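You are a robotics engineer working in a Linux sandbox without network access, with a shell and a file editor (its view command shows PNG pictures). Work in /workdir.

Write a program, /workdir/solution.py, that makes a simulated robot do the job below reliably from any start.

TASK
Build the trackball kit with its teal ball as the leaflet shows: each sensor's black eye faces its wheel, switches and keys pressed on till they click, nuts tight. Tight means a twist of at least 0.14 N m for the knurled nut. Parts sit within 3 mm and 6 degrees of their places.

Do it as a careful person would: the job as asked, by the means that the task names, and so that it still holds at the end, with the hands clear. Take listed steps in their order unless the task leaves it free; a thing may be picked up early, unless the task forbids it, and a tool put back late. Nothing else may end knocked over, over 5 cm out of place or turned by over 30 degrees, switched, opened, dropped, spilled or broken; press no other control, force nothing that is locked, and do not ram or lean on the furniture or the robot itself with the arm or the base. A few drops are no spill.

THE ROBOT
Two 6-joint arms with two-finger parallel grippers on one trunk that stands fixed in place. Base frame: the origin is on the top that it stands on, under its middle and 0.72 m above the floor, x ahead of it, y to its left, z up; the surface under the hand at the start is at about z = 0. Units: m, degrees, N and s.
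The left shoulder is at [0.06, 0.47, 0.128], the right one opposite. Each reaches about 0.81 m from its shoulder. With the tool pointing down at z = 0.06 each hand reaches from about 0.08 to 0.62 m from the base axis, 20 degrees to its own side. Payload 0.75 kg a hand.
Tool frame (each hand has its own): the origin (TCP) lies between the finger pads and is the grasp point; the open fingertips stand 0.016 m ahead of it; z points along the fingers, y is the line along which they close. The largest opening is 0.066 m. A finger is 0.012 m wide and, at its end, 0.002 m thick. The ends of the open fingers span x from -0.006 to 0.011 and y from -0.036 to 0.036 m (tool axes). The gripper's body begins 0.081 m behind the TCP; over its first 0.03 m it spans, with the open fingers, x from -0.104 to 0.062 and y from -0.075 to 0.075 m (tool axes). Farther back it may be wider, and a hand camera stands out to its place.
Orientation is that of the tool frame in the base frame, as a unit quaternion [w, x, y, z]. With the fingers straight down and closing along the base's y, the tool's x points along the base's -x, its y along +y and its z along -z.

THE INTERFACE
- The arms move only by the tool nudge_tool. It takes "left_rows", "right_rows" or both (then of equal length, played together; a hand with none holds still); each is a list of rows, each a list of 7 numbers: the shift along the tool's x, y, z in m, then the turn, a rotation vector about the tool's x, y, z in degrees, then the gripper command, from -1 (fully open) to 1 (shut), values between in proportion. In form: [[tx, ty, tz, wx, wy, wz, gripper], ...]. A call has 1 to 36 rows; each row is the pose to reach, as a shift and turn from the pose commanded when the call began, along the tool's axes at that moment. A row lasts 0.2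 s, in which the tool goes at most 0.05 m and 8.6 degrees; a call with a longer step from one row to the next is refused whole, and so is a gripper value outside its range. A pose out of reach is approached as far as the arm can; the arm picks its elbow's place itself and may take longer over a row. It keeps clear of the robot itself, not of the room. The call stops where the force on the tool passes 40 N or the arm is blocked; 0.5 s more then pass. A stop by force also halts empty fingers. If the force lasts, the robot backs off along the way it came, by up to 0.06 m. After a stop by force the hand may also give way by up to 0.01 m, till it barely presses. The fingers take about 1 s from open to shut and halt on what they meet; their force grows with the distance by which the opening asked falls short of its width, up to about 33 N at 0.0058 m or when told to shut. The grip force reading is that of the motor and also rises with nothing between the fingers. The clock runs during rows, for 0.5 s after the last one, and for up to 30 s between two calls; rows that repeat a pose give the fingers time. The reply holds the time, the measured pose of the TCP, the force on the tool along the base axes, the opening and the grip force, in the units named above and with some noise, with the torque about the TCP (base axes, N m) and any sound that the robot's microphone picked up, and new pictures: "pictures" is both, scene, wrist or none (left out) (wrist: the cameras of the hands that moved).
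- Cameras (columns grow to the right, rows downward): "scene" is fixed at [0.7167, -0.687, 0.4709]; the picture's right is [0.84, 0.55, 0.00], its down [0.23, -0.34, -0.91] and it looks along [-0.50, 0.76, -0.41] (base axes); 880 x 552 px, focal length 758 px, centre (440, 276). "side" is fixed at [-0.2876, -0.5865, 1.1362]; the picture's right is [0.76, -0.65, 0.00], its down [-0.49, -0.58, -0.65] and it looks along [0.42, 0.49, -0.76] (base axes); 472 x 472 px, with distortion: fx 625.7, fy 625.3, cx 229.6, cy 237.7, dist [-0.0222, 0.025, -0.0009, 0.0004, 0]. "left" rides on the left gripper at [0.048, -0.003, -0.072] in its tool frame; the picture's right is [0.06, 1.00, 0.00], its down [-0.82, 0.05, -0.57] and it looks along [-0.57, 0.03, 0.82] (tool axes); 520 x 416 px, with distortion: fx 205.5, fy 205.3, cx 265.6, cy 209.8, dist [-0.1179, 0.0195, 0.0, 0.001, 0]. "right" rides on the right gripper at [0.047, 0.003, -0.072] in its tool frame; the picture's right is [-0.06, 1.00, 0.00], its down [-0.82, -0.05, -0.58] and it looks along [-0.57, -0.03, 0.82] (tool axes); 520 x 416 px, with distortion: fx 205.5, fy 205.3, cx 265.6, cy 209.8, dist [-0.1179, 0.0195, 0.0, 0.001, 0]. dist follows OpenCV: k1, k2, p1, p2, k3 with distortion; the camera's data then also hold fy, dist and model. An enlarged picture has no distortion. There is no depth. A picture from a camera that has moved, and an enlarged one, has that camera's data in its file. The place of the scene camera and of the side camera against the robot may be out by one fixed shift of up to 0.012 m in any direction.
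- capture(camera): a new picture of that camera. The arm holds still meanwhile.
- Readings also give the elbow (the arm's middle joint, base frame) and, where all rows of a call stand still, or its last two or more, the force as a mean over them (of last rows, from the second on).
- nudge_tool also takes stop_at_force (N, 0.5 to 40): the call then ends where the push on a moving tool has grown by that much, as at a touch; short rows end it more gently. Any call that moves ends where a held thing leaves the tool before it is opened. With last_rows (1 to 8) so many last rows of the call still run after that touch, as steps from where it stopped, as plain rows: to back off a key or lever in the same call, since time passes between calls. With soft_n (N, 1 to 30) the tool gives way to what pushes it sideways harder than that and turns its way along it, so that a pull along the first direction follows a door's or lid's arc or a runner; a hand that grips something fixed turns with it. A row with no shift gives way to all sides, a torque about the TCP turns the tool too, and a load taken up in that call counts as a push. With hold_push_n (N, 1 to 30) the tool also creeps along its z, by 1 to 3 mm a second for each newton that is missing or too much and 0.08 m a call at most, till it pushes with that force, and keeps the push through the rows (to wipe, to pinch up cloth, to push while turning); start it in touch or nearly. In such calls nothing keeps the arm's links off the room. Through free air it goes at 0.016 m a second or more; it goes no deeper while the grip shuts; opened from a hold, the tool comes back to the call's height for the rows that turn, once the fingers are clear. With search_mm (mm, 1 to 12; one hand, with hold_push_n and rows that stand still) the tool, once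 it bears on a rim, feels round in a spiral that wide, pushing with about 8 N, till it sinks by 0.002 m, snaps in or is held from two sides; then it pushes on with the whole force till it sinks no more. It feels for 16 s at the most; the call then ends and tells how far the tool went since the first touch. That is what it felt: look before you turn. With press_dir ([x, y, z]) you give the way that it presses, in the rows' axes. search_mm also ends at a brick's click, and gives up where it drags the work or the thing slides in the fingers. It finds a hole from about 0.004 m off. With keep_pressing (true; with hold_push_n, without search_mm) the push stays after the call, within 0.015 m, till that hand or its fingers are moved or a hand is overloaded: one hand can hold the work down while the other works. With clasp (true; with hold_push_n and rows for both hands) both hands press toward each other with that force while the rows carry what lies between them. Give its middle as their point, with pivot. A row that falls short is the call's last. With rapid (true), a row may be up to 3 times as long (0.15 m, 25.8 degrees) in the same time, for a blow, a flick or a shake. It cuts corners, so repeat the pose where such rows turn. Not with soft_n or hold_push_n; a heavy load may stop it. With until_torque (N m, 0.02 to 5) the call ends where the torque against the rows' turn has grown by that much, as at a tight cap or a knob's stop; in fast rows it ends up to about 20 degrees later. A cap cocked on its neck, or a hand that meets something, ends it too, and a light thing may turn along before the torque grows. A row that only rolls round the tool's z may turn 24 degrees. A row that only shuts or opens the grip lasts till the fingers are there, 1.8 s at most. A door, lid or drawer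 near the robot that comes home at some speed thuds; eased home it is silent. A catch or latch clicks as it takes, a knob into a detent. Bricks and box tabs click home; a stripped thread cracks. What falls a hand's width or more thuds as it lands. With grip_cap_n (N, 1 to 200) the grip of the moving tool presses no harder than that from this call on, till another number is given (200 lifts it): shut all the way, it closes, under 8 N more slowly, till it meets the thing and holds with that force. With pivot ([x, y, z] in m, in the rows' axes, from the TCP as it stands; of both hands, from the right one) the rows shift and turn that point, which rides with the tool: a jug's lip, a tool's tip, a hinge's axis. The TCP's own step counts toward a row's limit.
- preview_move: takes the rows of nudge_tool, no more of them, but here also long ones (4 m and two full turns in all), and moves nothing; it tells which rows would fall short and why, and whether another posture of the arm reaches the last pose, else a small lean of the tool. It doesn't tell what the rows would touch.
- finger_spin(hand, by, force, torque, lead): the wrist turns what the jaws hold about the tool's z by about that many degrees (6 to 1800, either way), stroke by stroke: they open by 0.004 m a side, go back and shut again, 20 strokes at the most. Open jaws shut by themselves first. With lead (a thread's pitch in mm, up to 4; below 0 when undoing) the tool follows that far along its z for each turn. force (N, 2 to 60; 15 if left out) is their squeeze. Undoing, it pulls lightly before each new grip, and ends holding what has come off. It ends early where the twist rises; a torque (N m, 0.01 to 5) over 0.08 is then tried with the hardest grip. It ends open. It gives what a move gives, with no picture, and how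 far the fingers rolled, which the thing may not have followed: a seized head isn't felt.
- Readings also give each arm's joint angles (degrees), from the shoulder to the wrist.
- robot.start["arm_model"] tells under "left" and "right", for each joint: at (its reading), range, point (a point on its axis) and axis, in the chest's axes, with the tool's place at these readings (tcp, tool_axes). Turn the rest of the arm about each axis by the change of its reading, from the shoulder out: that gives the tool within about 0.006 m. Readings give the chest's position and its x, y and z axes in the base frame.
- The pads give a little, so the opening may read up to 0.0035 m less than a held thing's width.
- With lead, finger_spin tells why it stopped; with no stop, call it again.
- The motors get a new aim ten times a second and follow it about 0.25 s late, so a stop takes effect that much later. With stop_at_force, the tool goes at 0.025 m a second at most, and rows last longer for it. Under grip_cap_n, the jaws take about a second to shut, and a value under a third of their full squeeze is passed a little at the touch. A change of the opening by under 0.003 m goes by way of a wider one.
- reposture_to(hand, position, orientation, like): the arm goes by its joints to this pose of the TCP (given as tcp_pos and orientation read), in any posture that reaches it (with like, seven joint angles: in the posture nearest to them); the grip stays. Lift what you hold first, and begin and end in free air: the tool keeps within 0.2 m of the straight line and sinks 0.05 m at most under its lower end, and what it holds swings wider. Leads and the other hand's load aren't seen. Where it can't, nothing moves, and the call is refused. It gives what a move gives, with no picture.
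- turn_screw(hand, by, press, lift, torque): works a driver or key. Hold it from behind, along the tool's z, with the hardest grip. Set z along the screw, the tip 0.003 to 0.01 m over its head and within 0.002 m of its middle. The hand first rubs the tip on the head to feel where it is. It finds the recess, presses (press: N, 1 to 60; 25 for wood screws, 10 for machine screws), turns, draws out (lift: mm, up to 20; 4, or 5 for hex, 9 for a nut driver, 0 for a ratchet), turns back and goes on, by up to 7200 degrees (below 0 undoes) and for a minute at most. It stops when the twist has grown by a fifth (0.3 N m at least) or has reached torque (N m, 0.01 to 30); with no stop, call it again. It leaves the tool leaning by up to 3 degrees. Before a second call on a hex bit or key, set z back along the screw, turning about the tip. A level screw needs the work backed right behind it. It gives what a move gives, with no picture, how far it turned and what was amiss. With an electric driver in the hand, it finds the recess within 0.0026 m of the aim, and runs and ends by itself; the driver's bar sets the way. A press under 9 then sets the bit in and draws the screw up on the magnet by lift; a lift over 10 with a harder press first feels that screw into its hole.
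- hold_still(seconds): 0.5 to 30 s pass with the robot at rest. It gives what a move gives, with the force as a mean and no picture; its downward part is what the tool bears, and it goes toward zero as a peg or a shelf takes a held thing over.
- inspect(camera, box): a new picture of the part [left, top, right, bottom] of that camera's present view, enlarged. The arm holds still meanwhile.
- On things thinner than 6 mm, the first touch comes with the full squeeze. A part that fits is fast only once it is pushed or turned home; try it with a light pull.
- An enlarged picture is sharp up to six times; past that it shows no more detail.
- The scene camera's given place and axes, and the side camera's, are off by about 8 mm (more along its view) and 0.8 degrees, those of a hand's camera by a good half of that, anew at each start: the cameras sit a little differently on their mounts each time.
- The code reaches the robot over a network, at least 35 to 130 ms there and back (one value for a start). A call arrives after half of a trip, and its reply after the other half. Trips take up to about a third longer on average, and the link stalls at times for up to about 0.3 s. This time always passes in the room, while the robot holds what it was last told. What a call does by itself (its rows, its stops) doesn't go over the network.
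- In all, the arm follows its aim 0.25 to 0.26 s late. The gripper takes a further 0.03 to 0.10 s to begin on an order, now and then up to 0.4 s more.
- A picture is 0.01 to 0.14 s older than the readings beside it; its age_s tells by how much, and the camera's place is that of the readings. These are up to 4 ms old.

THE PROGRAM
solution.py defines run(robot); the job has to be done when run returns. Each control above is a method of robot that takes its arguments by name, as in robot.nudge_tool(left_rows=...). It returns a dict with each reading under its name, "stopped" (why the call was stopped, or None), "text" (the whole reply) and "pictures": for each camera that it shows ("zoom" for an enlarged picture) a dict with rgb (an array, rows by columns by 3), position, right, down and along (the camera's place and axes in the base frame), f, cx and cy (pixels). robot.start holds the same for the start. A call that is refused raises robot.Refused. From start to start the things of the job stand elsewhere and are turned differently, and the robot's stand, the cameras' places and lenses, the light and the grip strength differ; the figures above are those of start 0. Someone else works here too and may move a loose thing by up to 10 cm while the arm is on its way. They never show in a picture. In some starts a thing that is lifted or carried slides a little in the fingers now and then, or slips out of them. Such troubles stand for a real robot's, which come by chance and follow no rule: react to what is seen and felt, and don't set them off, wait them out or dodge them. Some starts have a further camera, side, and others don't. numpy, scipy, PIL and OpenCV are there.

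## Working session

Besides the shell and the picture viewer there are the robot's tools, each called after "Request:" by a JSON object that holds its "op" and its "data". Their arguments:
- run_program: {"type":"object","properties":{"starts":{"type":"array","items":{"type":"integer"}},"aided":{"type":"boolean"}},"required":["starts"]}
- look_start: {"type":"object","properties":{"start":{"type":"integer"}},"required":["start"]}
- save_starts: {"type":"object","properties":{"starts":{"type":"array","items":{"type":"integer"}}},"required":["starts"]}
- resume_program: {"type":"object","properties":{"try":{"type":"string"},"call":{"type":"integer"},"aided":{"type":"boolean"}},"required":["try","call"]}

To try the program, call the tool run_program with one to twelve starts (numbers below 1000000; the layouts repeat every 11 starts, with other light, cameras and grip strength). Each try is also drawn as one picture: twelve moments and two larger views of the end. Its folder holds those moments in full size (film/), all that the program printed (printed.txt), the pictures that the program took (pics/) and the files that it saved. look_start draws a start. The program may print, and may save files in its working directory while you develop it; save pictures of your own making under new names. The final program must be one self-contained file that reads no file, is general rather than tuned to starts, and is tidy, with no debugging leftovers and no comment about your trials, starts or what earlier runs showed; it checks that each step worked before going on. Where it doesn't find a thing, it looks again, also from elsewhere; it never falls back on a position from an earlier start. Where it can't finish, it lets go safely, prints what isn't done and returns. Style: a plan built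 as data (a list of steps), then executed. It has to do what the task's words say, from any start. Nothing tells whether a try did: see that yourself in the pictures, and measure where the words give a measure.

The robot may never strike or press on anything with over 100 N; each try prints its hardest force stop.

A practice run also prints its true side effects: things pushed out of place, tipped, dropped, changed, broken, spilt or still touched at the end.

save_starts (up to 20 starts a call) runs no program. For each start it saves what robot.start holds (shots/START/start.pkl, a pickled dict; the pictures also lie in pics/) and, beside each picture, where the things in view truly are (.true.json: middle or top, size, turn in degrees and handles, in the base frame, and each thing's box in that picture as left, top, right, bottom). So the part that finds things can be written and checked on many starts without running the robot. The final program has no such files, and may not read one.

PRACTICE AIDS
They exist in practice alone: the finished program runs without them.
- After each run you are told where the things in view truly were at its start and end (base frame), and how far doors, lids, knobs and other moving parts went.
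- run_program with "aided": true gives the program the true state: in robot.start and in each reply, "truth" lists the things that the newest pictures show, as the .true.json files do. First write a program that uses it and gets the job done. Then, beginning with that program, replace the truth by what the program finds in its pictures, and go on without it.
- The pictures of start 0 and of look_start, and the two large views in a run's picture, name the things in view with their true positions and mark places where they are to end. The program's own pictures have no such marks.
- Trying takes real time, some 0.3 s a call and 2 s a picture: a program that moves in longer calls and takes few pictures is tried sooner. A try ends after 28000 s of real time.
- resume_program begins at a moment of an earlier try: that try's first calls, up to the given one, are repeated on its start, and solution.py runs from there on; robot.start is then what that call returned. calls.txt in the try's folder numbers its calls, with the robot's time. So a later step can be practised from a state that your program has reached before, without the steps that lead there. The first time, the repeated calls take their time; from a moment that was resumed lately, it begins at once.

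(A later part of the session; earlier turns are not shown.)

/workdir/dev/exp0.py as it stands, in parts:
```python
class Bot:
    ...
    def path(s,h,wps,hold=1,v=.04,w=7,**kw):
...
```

View /workdir/dev/v/end043b.png

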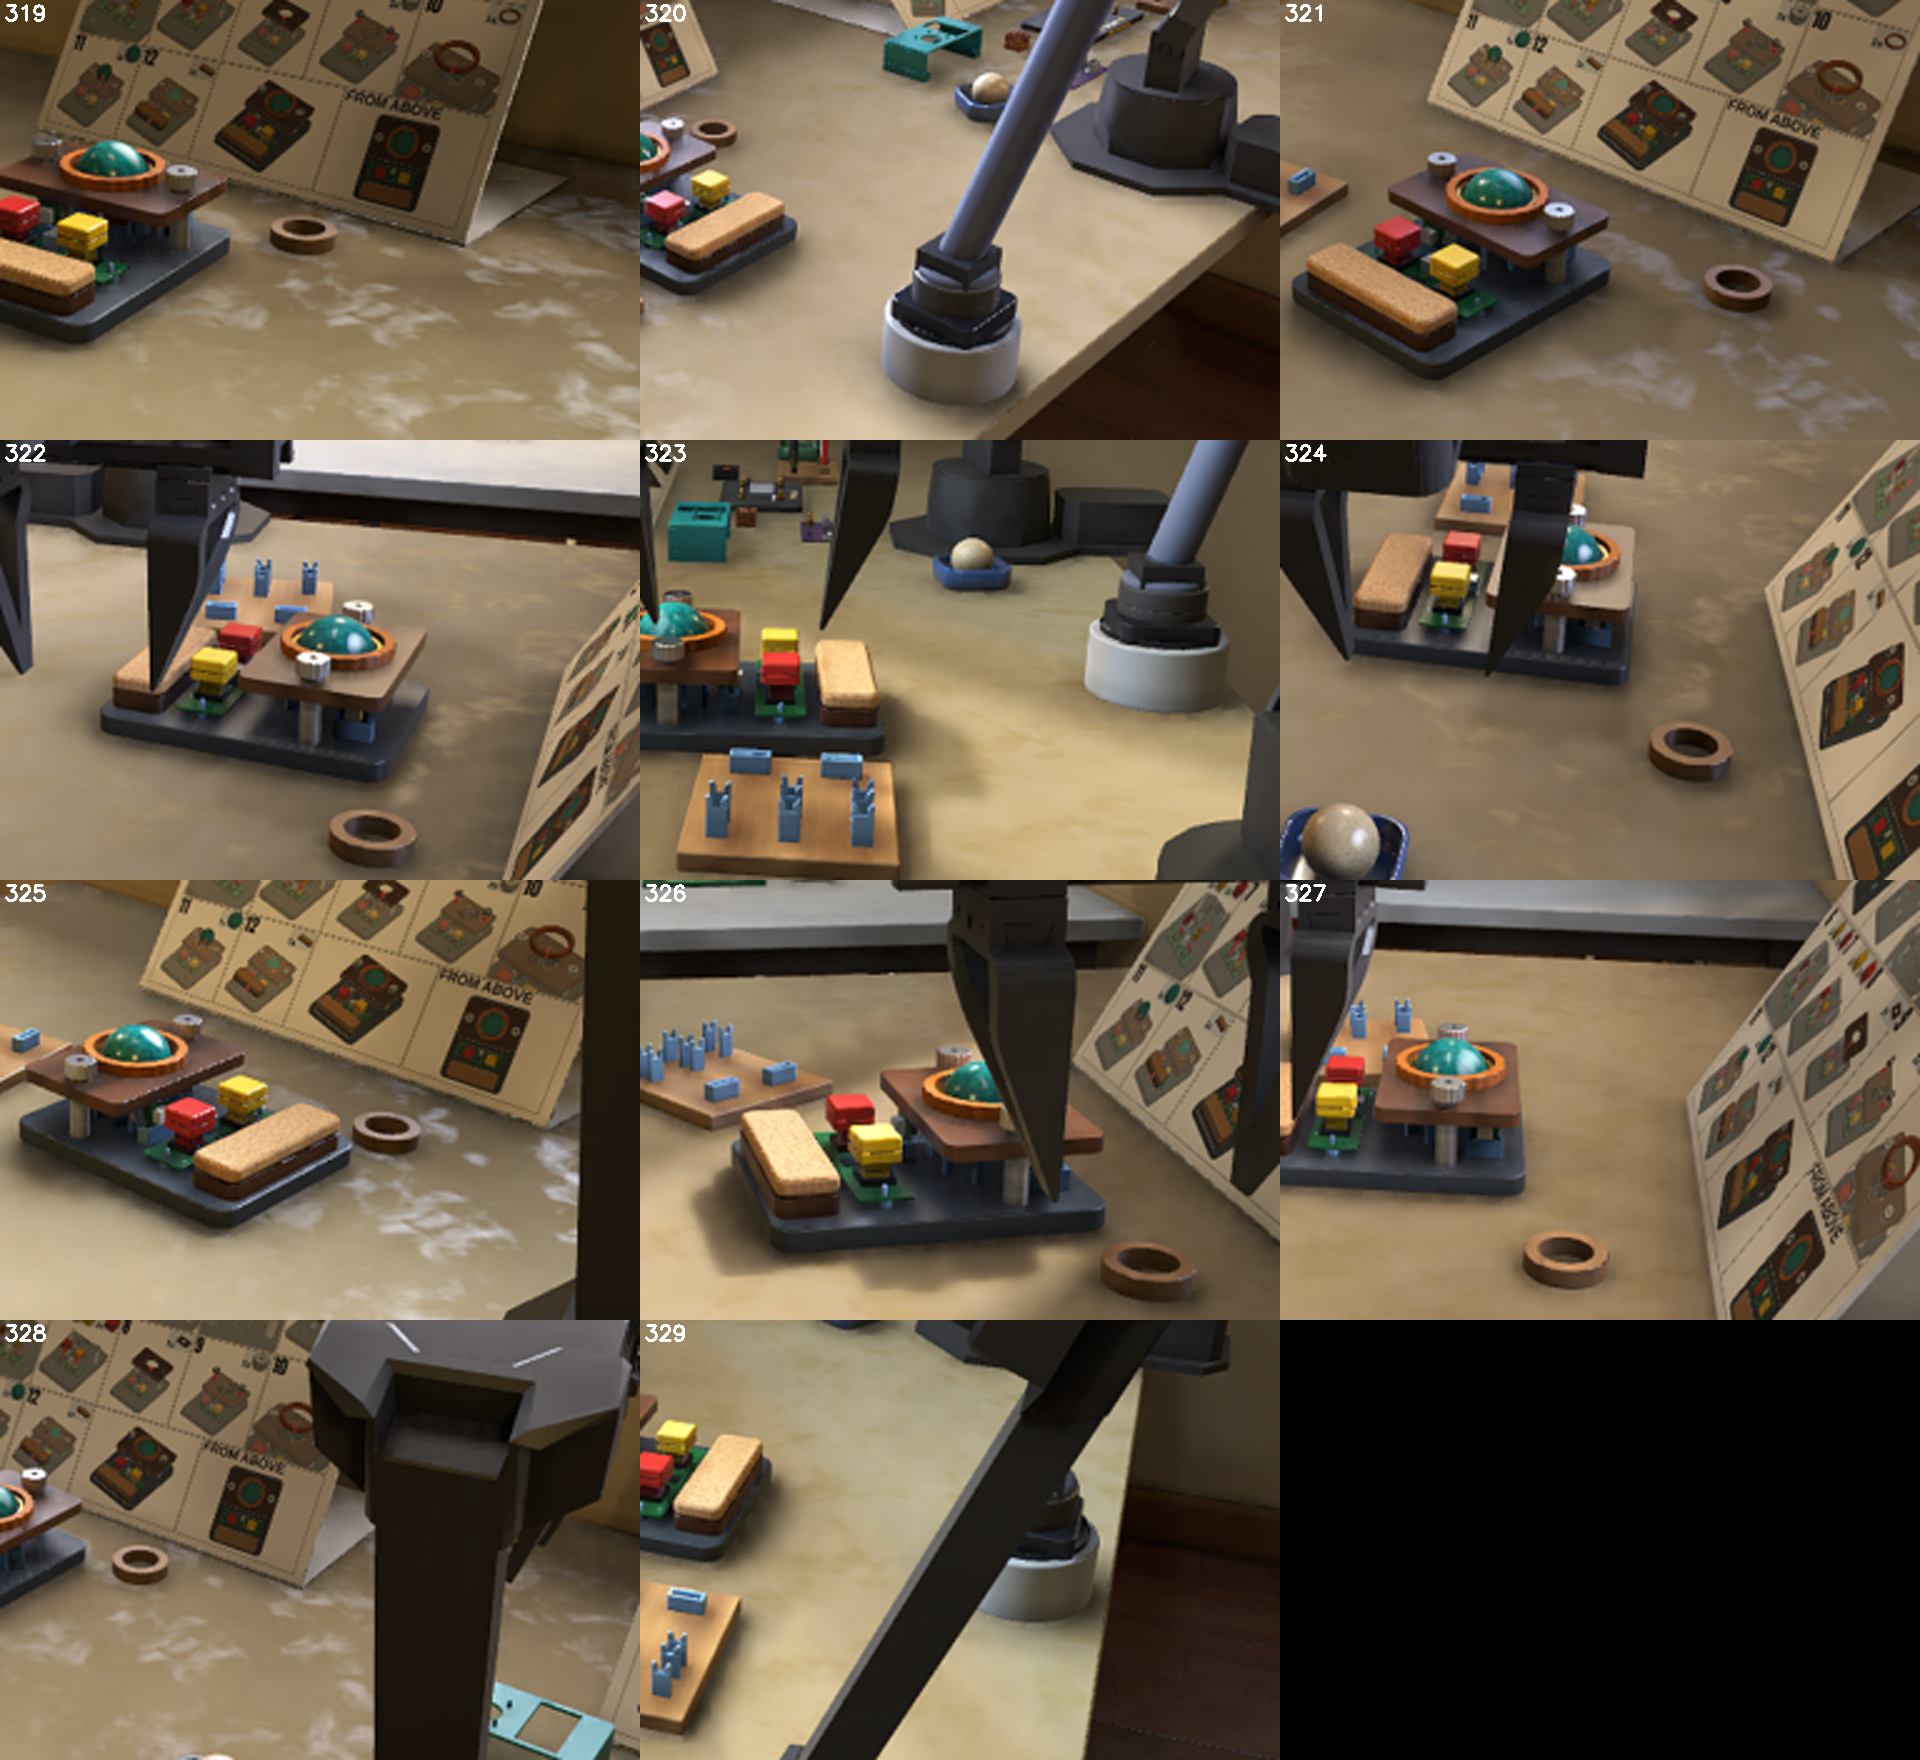

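View /workdir/dev/v/end043.png

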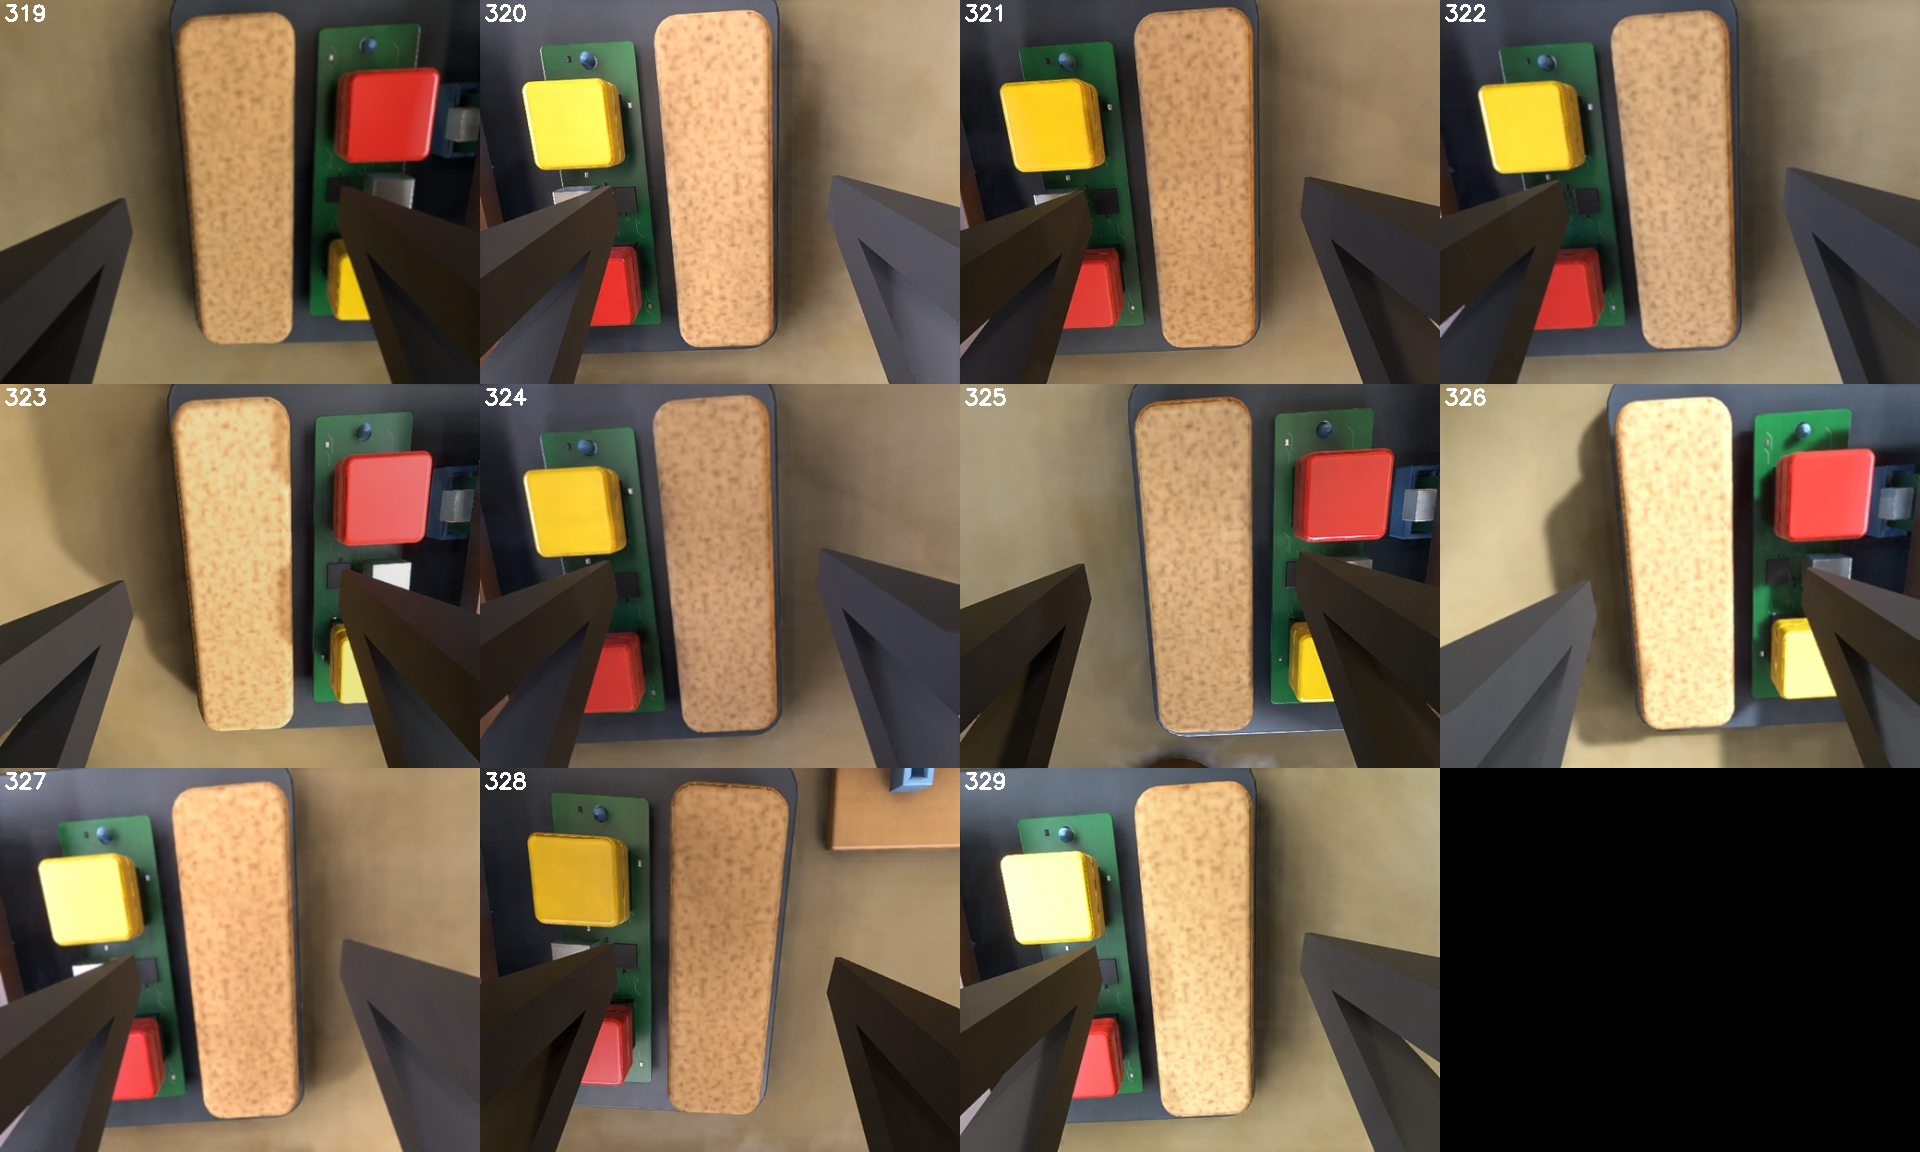

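```bash
cd /workdir && grep -v "nudge_tool$\|inspect$" runs/043_start322/calls.txt | head; grep -v "nudge_tool$\|inspect$" runs/043_start326/calls.txt | head; ls runs/043_start322/pics | sed -n 1,14p; ls runs/043_start322/pics | tail -4; python3 - <<'E'
import glob,os,cv2,numpy as np
for n,lo in((322,235),(326,235),(323,262)):
    d=f'runs/043_start{n}'
    F=sorted(glob.glob(d+'/pics/*_zoom.png'),key=lambda f:int(os.path.basename(f).split('_')[0]))[lo:]
    ims=[]
    for f in F:
        im=cv2.resize(cv2.imread(f),(150,120),interpolation=cv2.INTER_AREA);cv2.putText(im,os.path.basename(f).split('_')[0],(2,12),0,.45,(255,255,255),1);ims.append(im)
    while len(ims)%13: ims.append(np.zeros_like(ims[0]))
    cv2.imwrite(f'dev/v/s{n}.png',np.vstack([np.hstack(ims[i:i+13]) for i in range(0,len(ims),13)]))
E
```

```text
000_left.json
000_left.png
000_right.json
000_right.png
000_scene.json
000_scene.png
000_side.json
000_side.png
005_zoom.json
005_zoom.png
007_zoom.json
007_zoom.png
009_zoom.json
009_zoom.png
985_zoom.json
985_zoom.png
991_zoom.json
991_zoom.png
```

View /workdir/dev/v/s322.png

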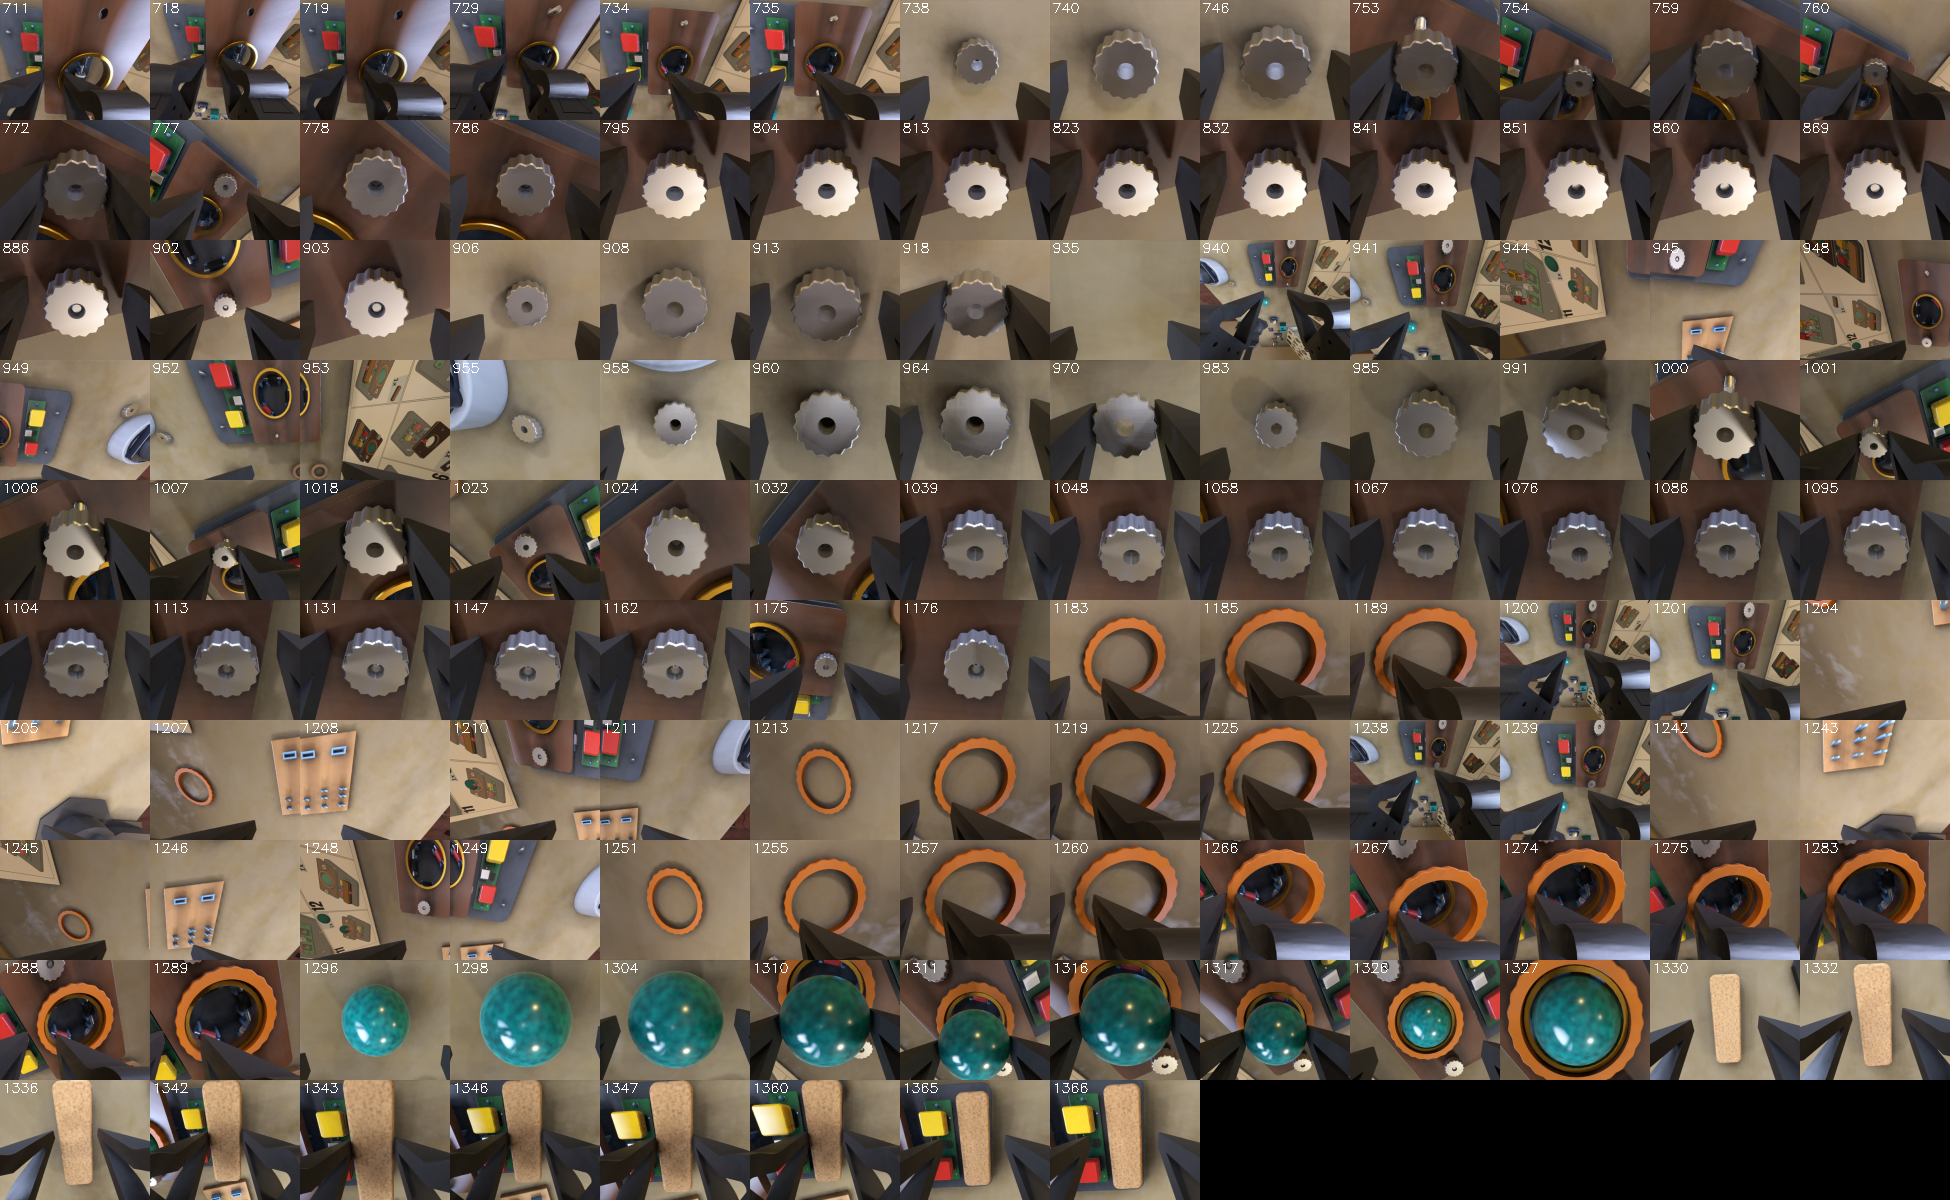

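View /workdir/dev/v/s326.png

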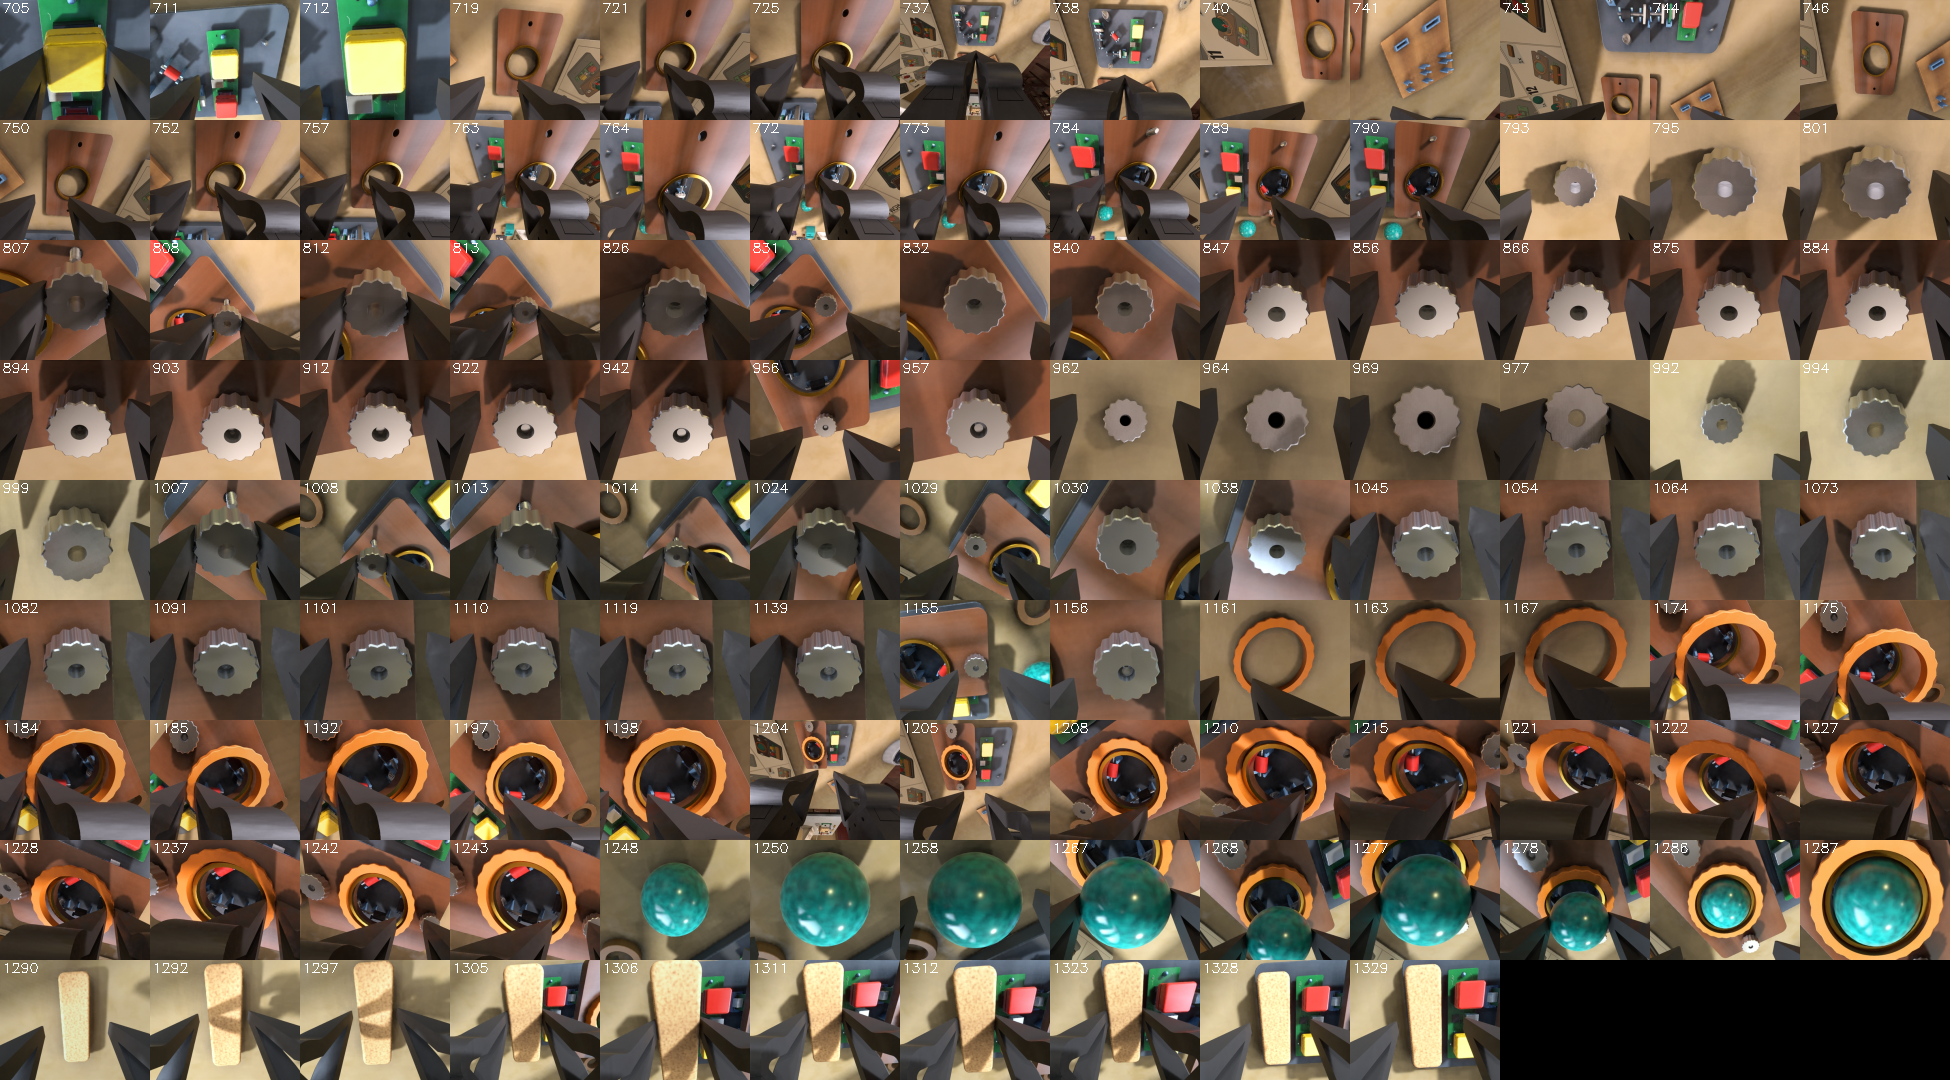

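View /workdir/dev/v/s323.png

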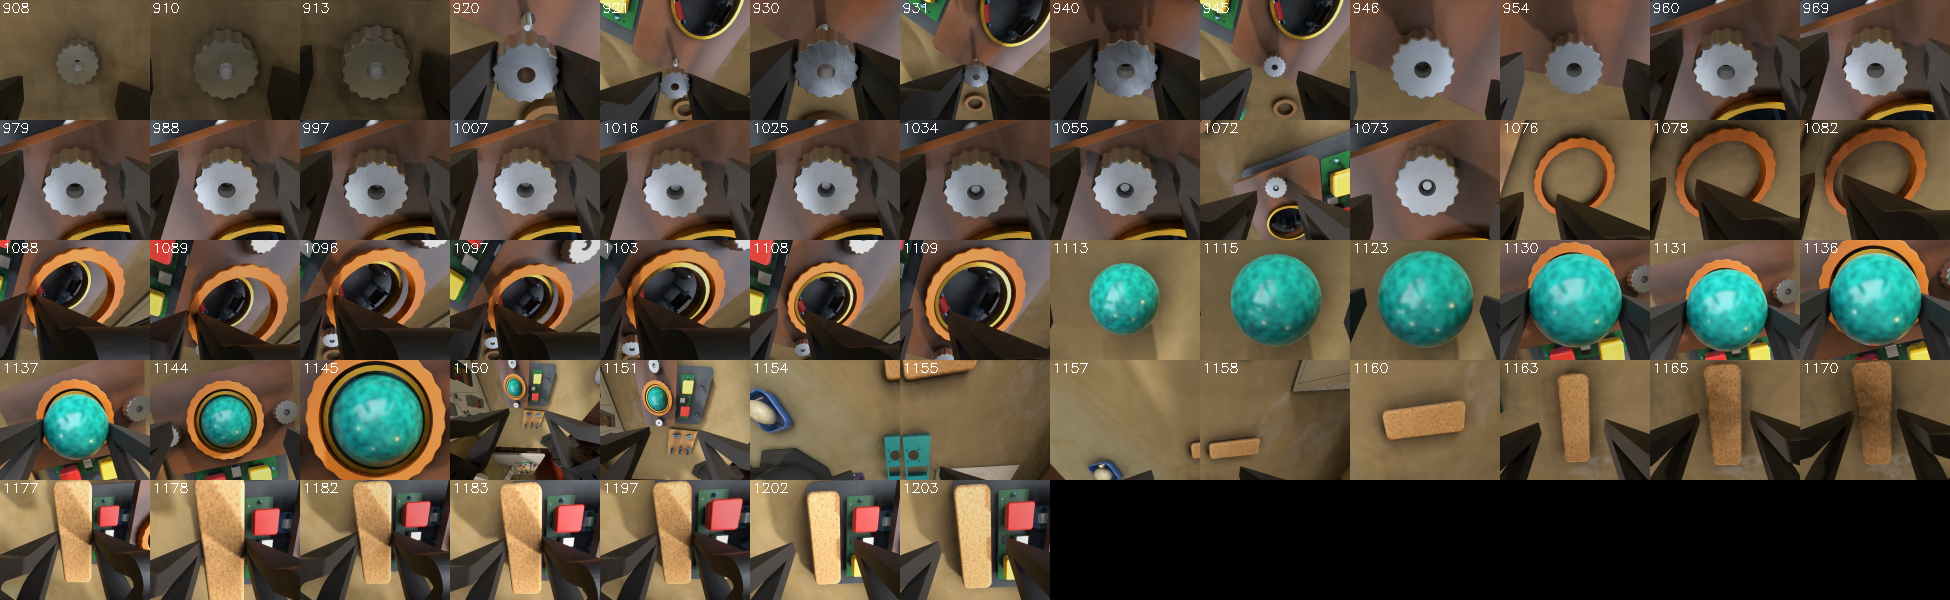

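```bash
cd /workdir && cmp solution.py runs/043_start329/solution.py && echo same && sed -n 1,60p solution.py && grep -n -i "start \|trial\|earlier\|debug\|todo\|run [0-9]" solution.py | head -30; grep -n "print(" solution.py
```

```text
same
"""Builds the trackball kit in the order of its leaflet.

Every part has a solid model whose edges are fitted to enlarged pictures from the hand cameras. The arms are first
calibrated on the kit's base and the table is searched for the parts. Each step of PLAN then takes a part, lines it up
over its seat by sight, lowers it in, presses or tightens it, and checks the result; a step that fails is tried anew.

Lengths are in millimetres and poses are 4 x 4 matrices.
"""
import copy
import functools
import itertools
from dataclasses import dataclass, field

import cv2
import numpy as np
from scipy.spatial import ConvexHull
from scipy.spatial.transform import Rotation


# ---------------------------------------------------------------- rigid motions

def rotation(vector):
    return cv2.Rodrigues(np.asarray(vector, float))[0]


def rotvec(matrix):
    return Rotation.from_matrix(matrix[:3, :3]).as_rotvec()


def frame(turn=None, origin=(0, 0, 0)):
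    pose = np.eye(4)
    if turn is not None:
        pose[:3, :3] = turn[:3, :3]
    pose[:3, 3] = origin
    return pose


def shift(x=0.0, y=0.0, z=0.0):
    return frame(origin=(x, y, z))


def spin(x=0.0, y=0.0, z=0.0):
    """A turn given as a rotation vector in degrees."""
    return frame(rotation(np.radians([x, y, z])))


def inverse(pose):
    return frame(pose[:3, :3].T, -pose[:3, :3].T @ pose[:3, 3])


def carry(pose, points):
    return np.asarray(points, float) @ pose[:3, :3].T + pose[:3, 3]


def displaced(pose, twist):
    """The pose shifted by twist[:3] and turned about its own origin by twist[3:]."""
    return frame(rotation(twist[3:]) @ pose[:3, :3], pose[:3, 3] + twist[:3])


def twist_between(start, end):
679:            steps += [start @ self.links.pose(aim) for aim in np.linspace(first, second, count + 1)[1:]]
944:NUT_START = PLATE_TOP + THREAD
1610:        arm, start = self.arm, self.arm.pose
1968:            print(f"setback: {setback}")
1996:    print("not done: " + ", ".join(step.name for step in undone) if undone else "the trackball is built")
```

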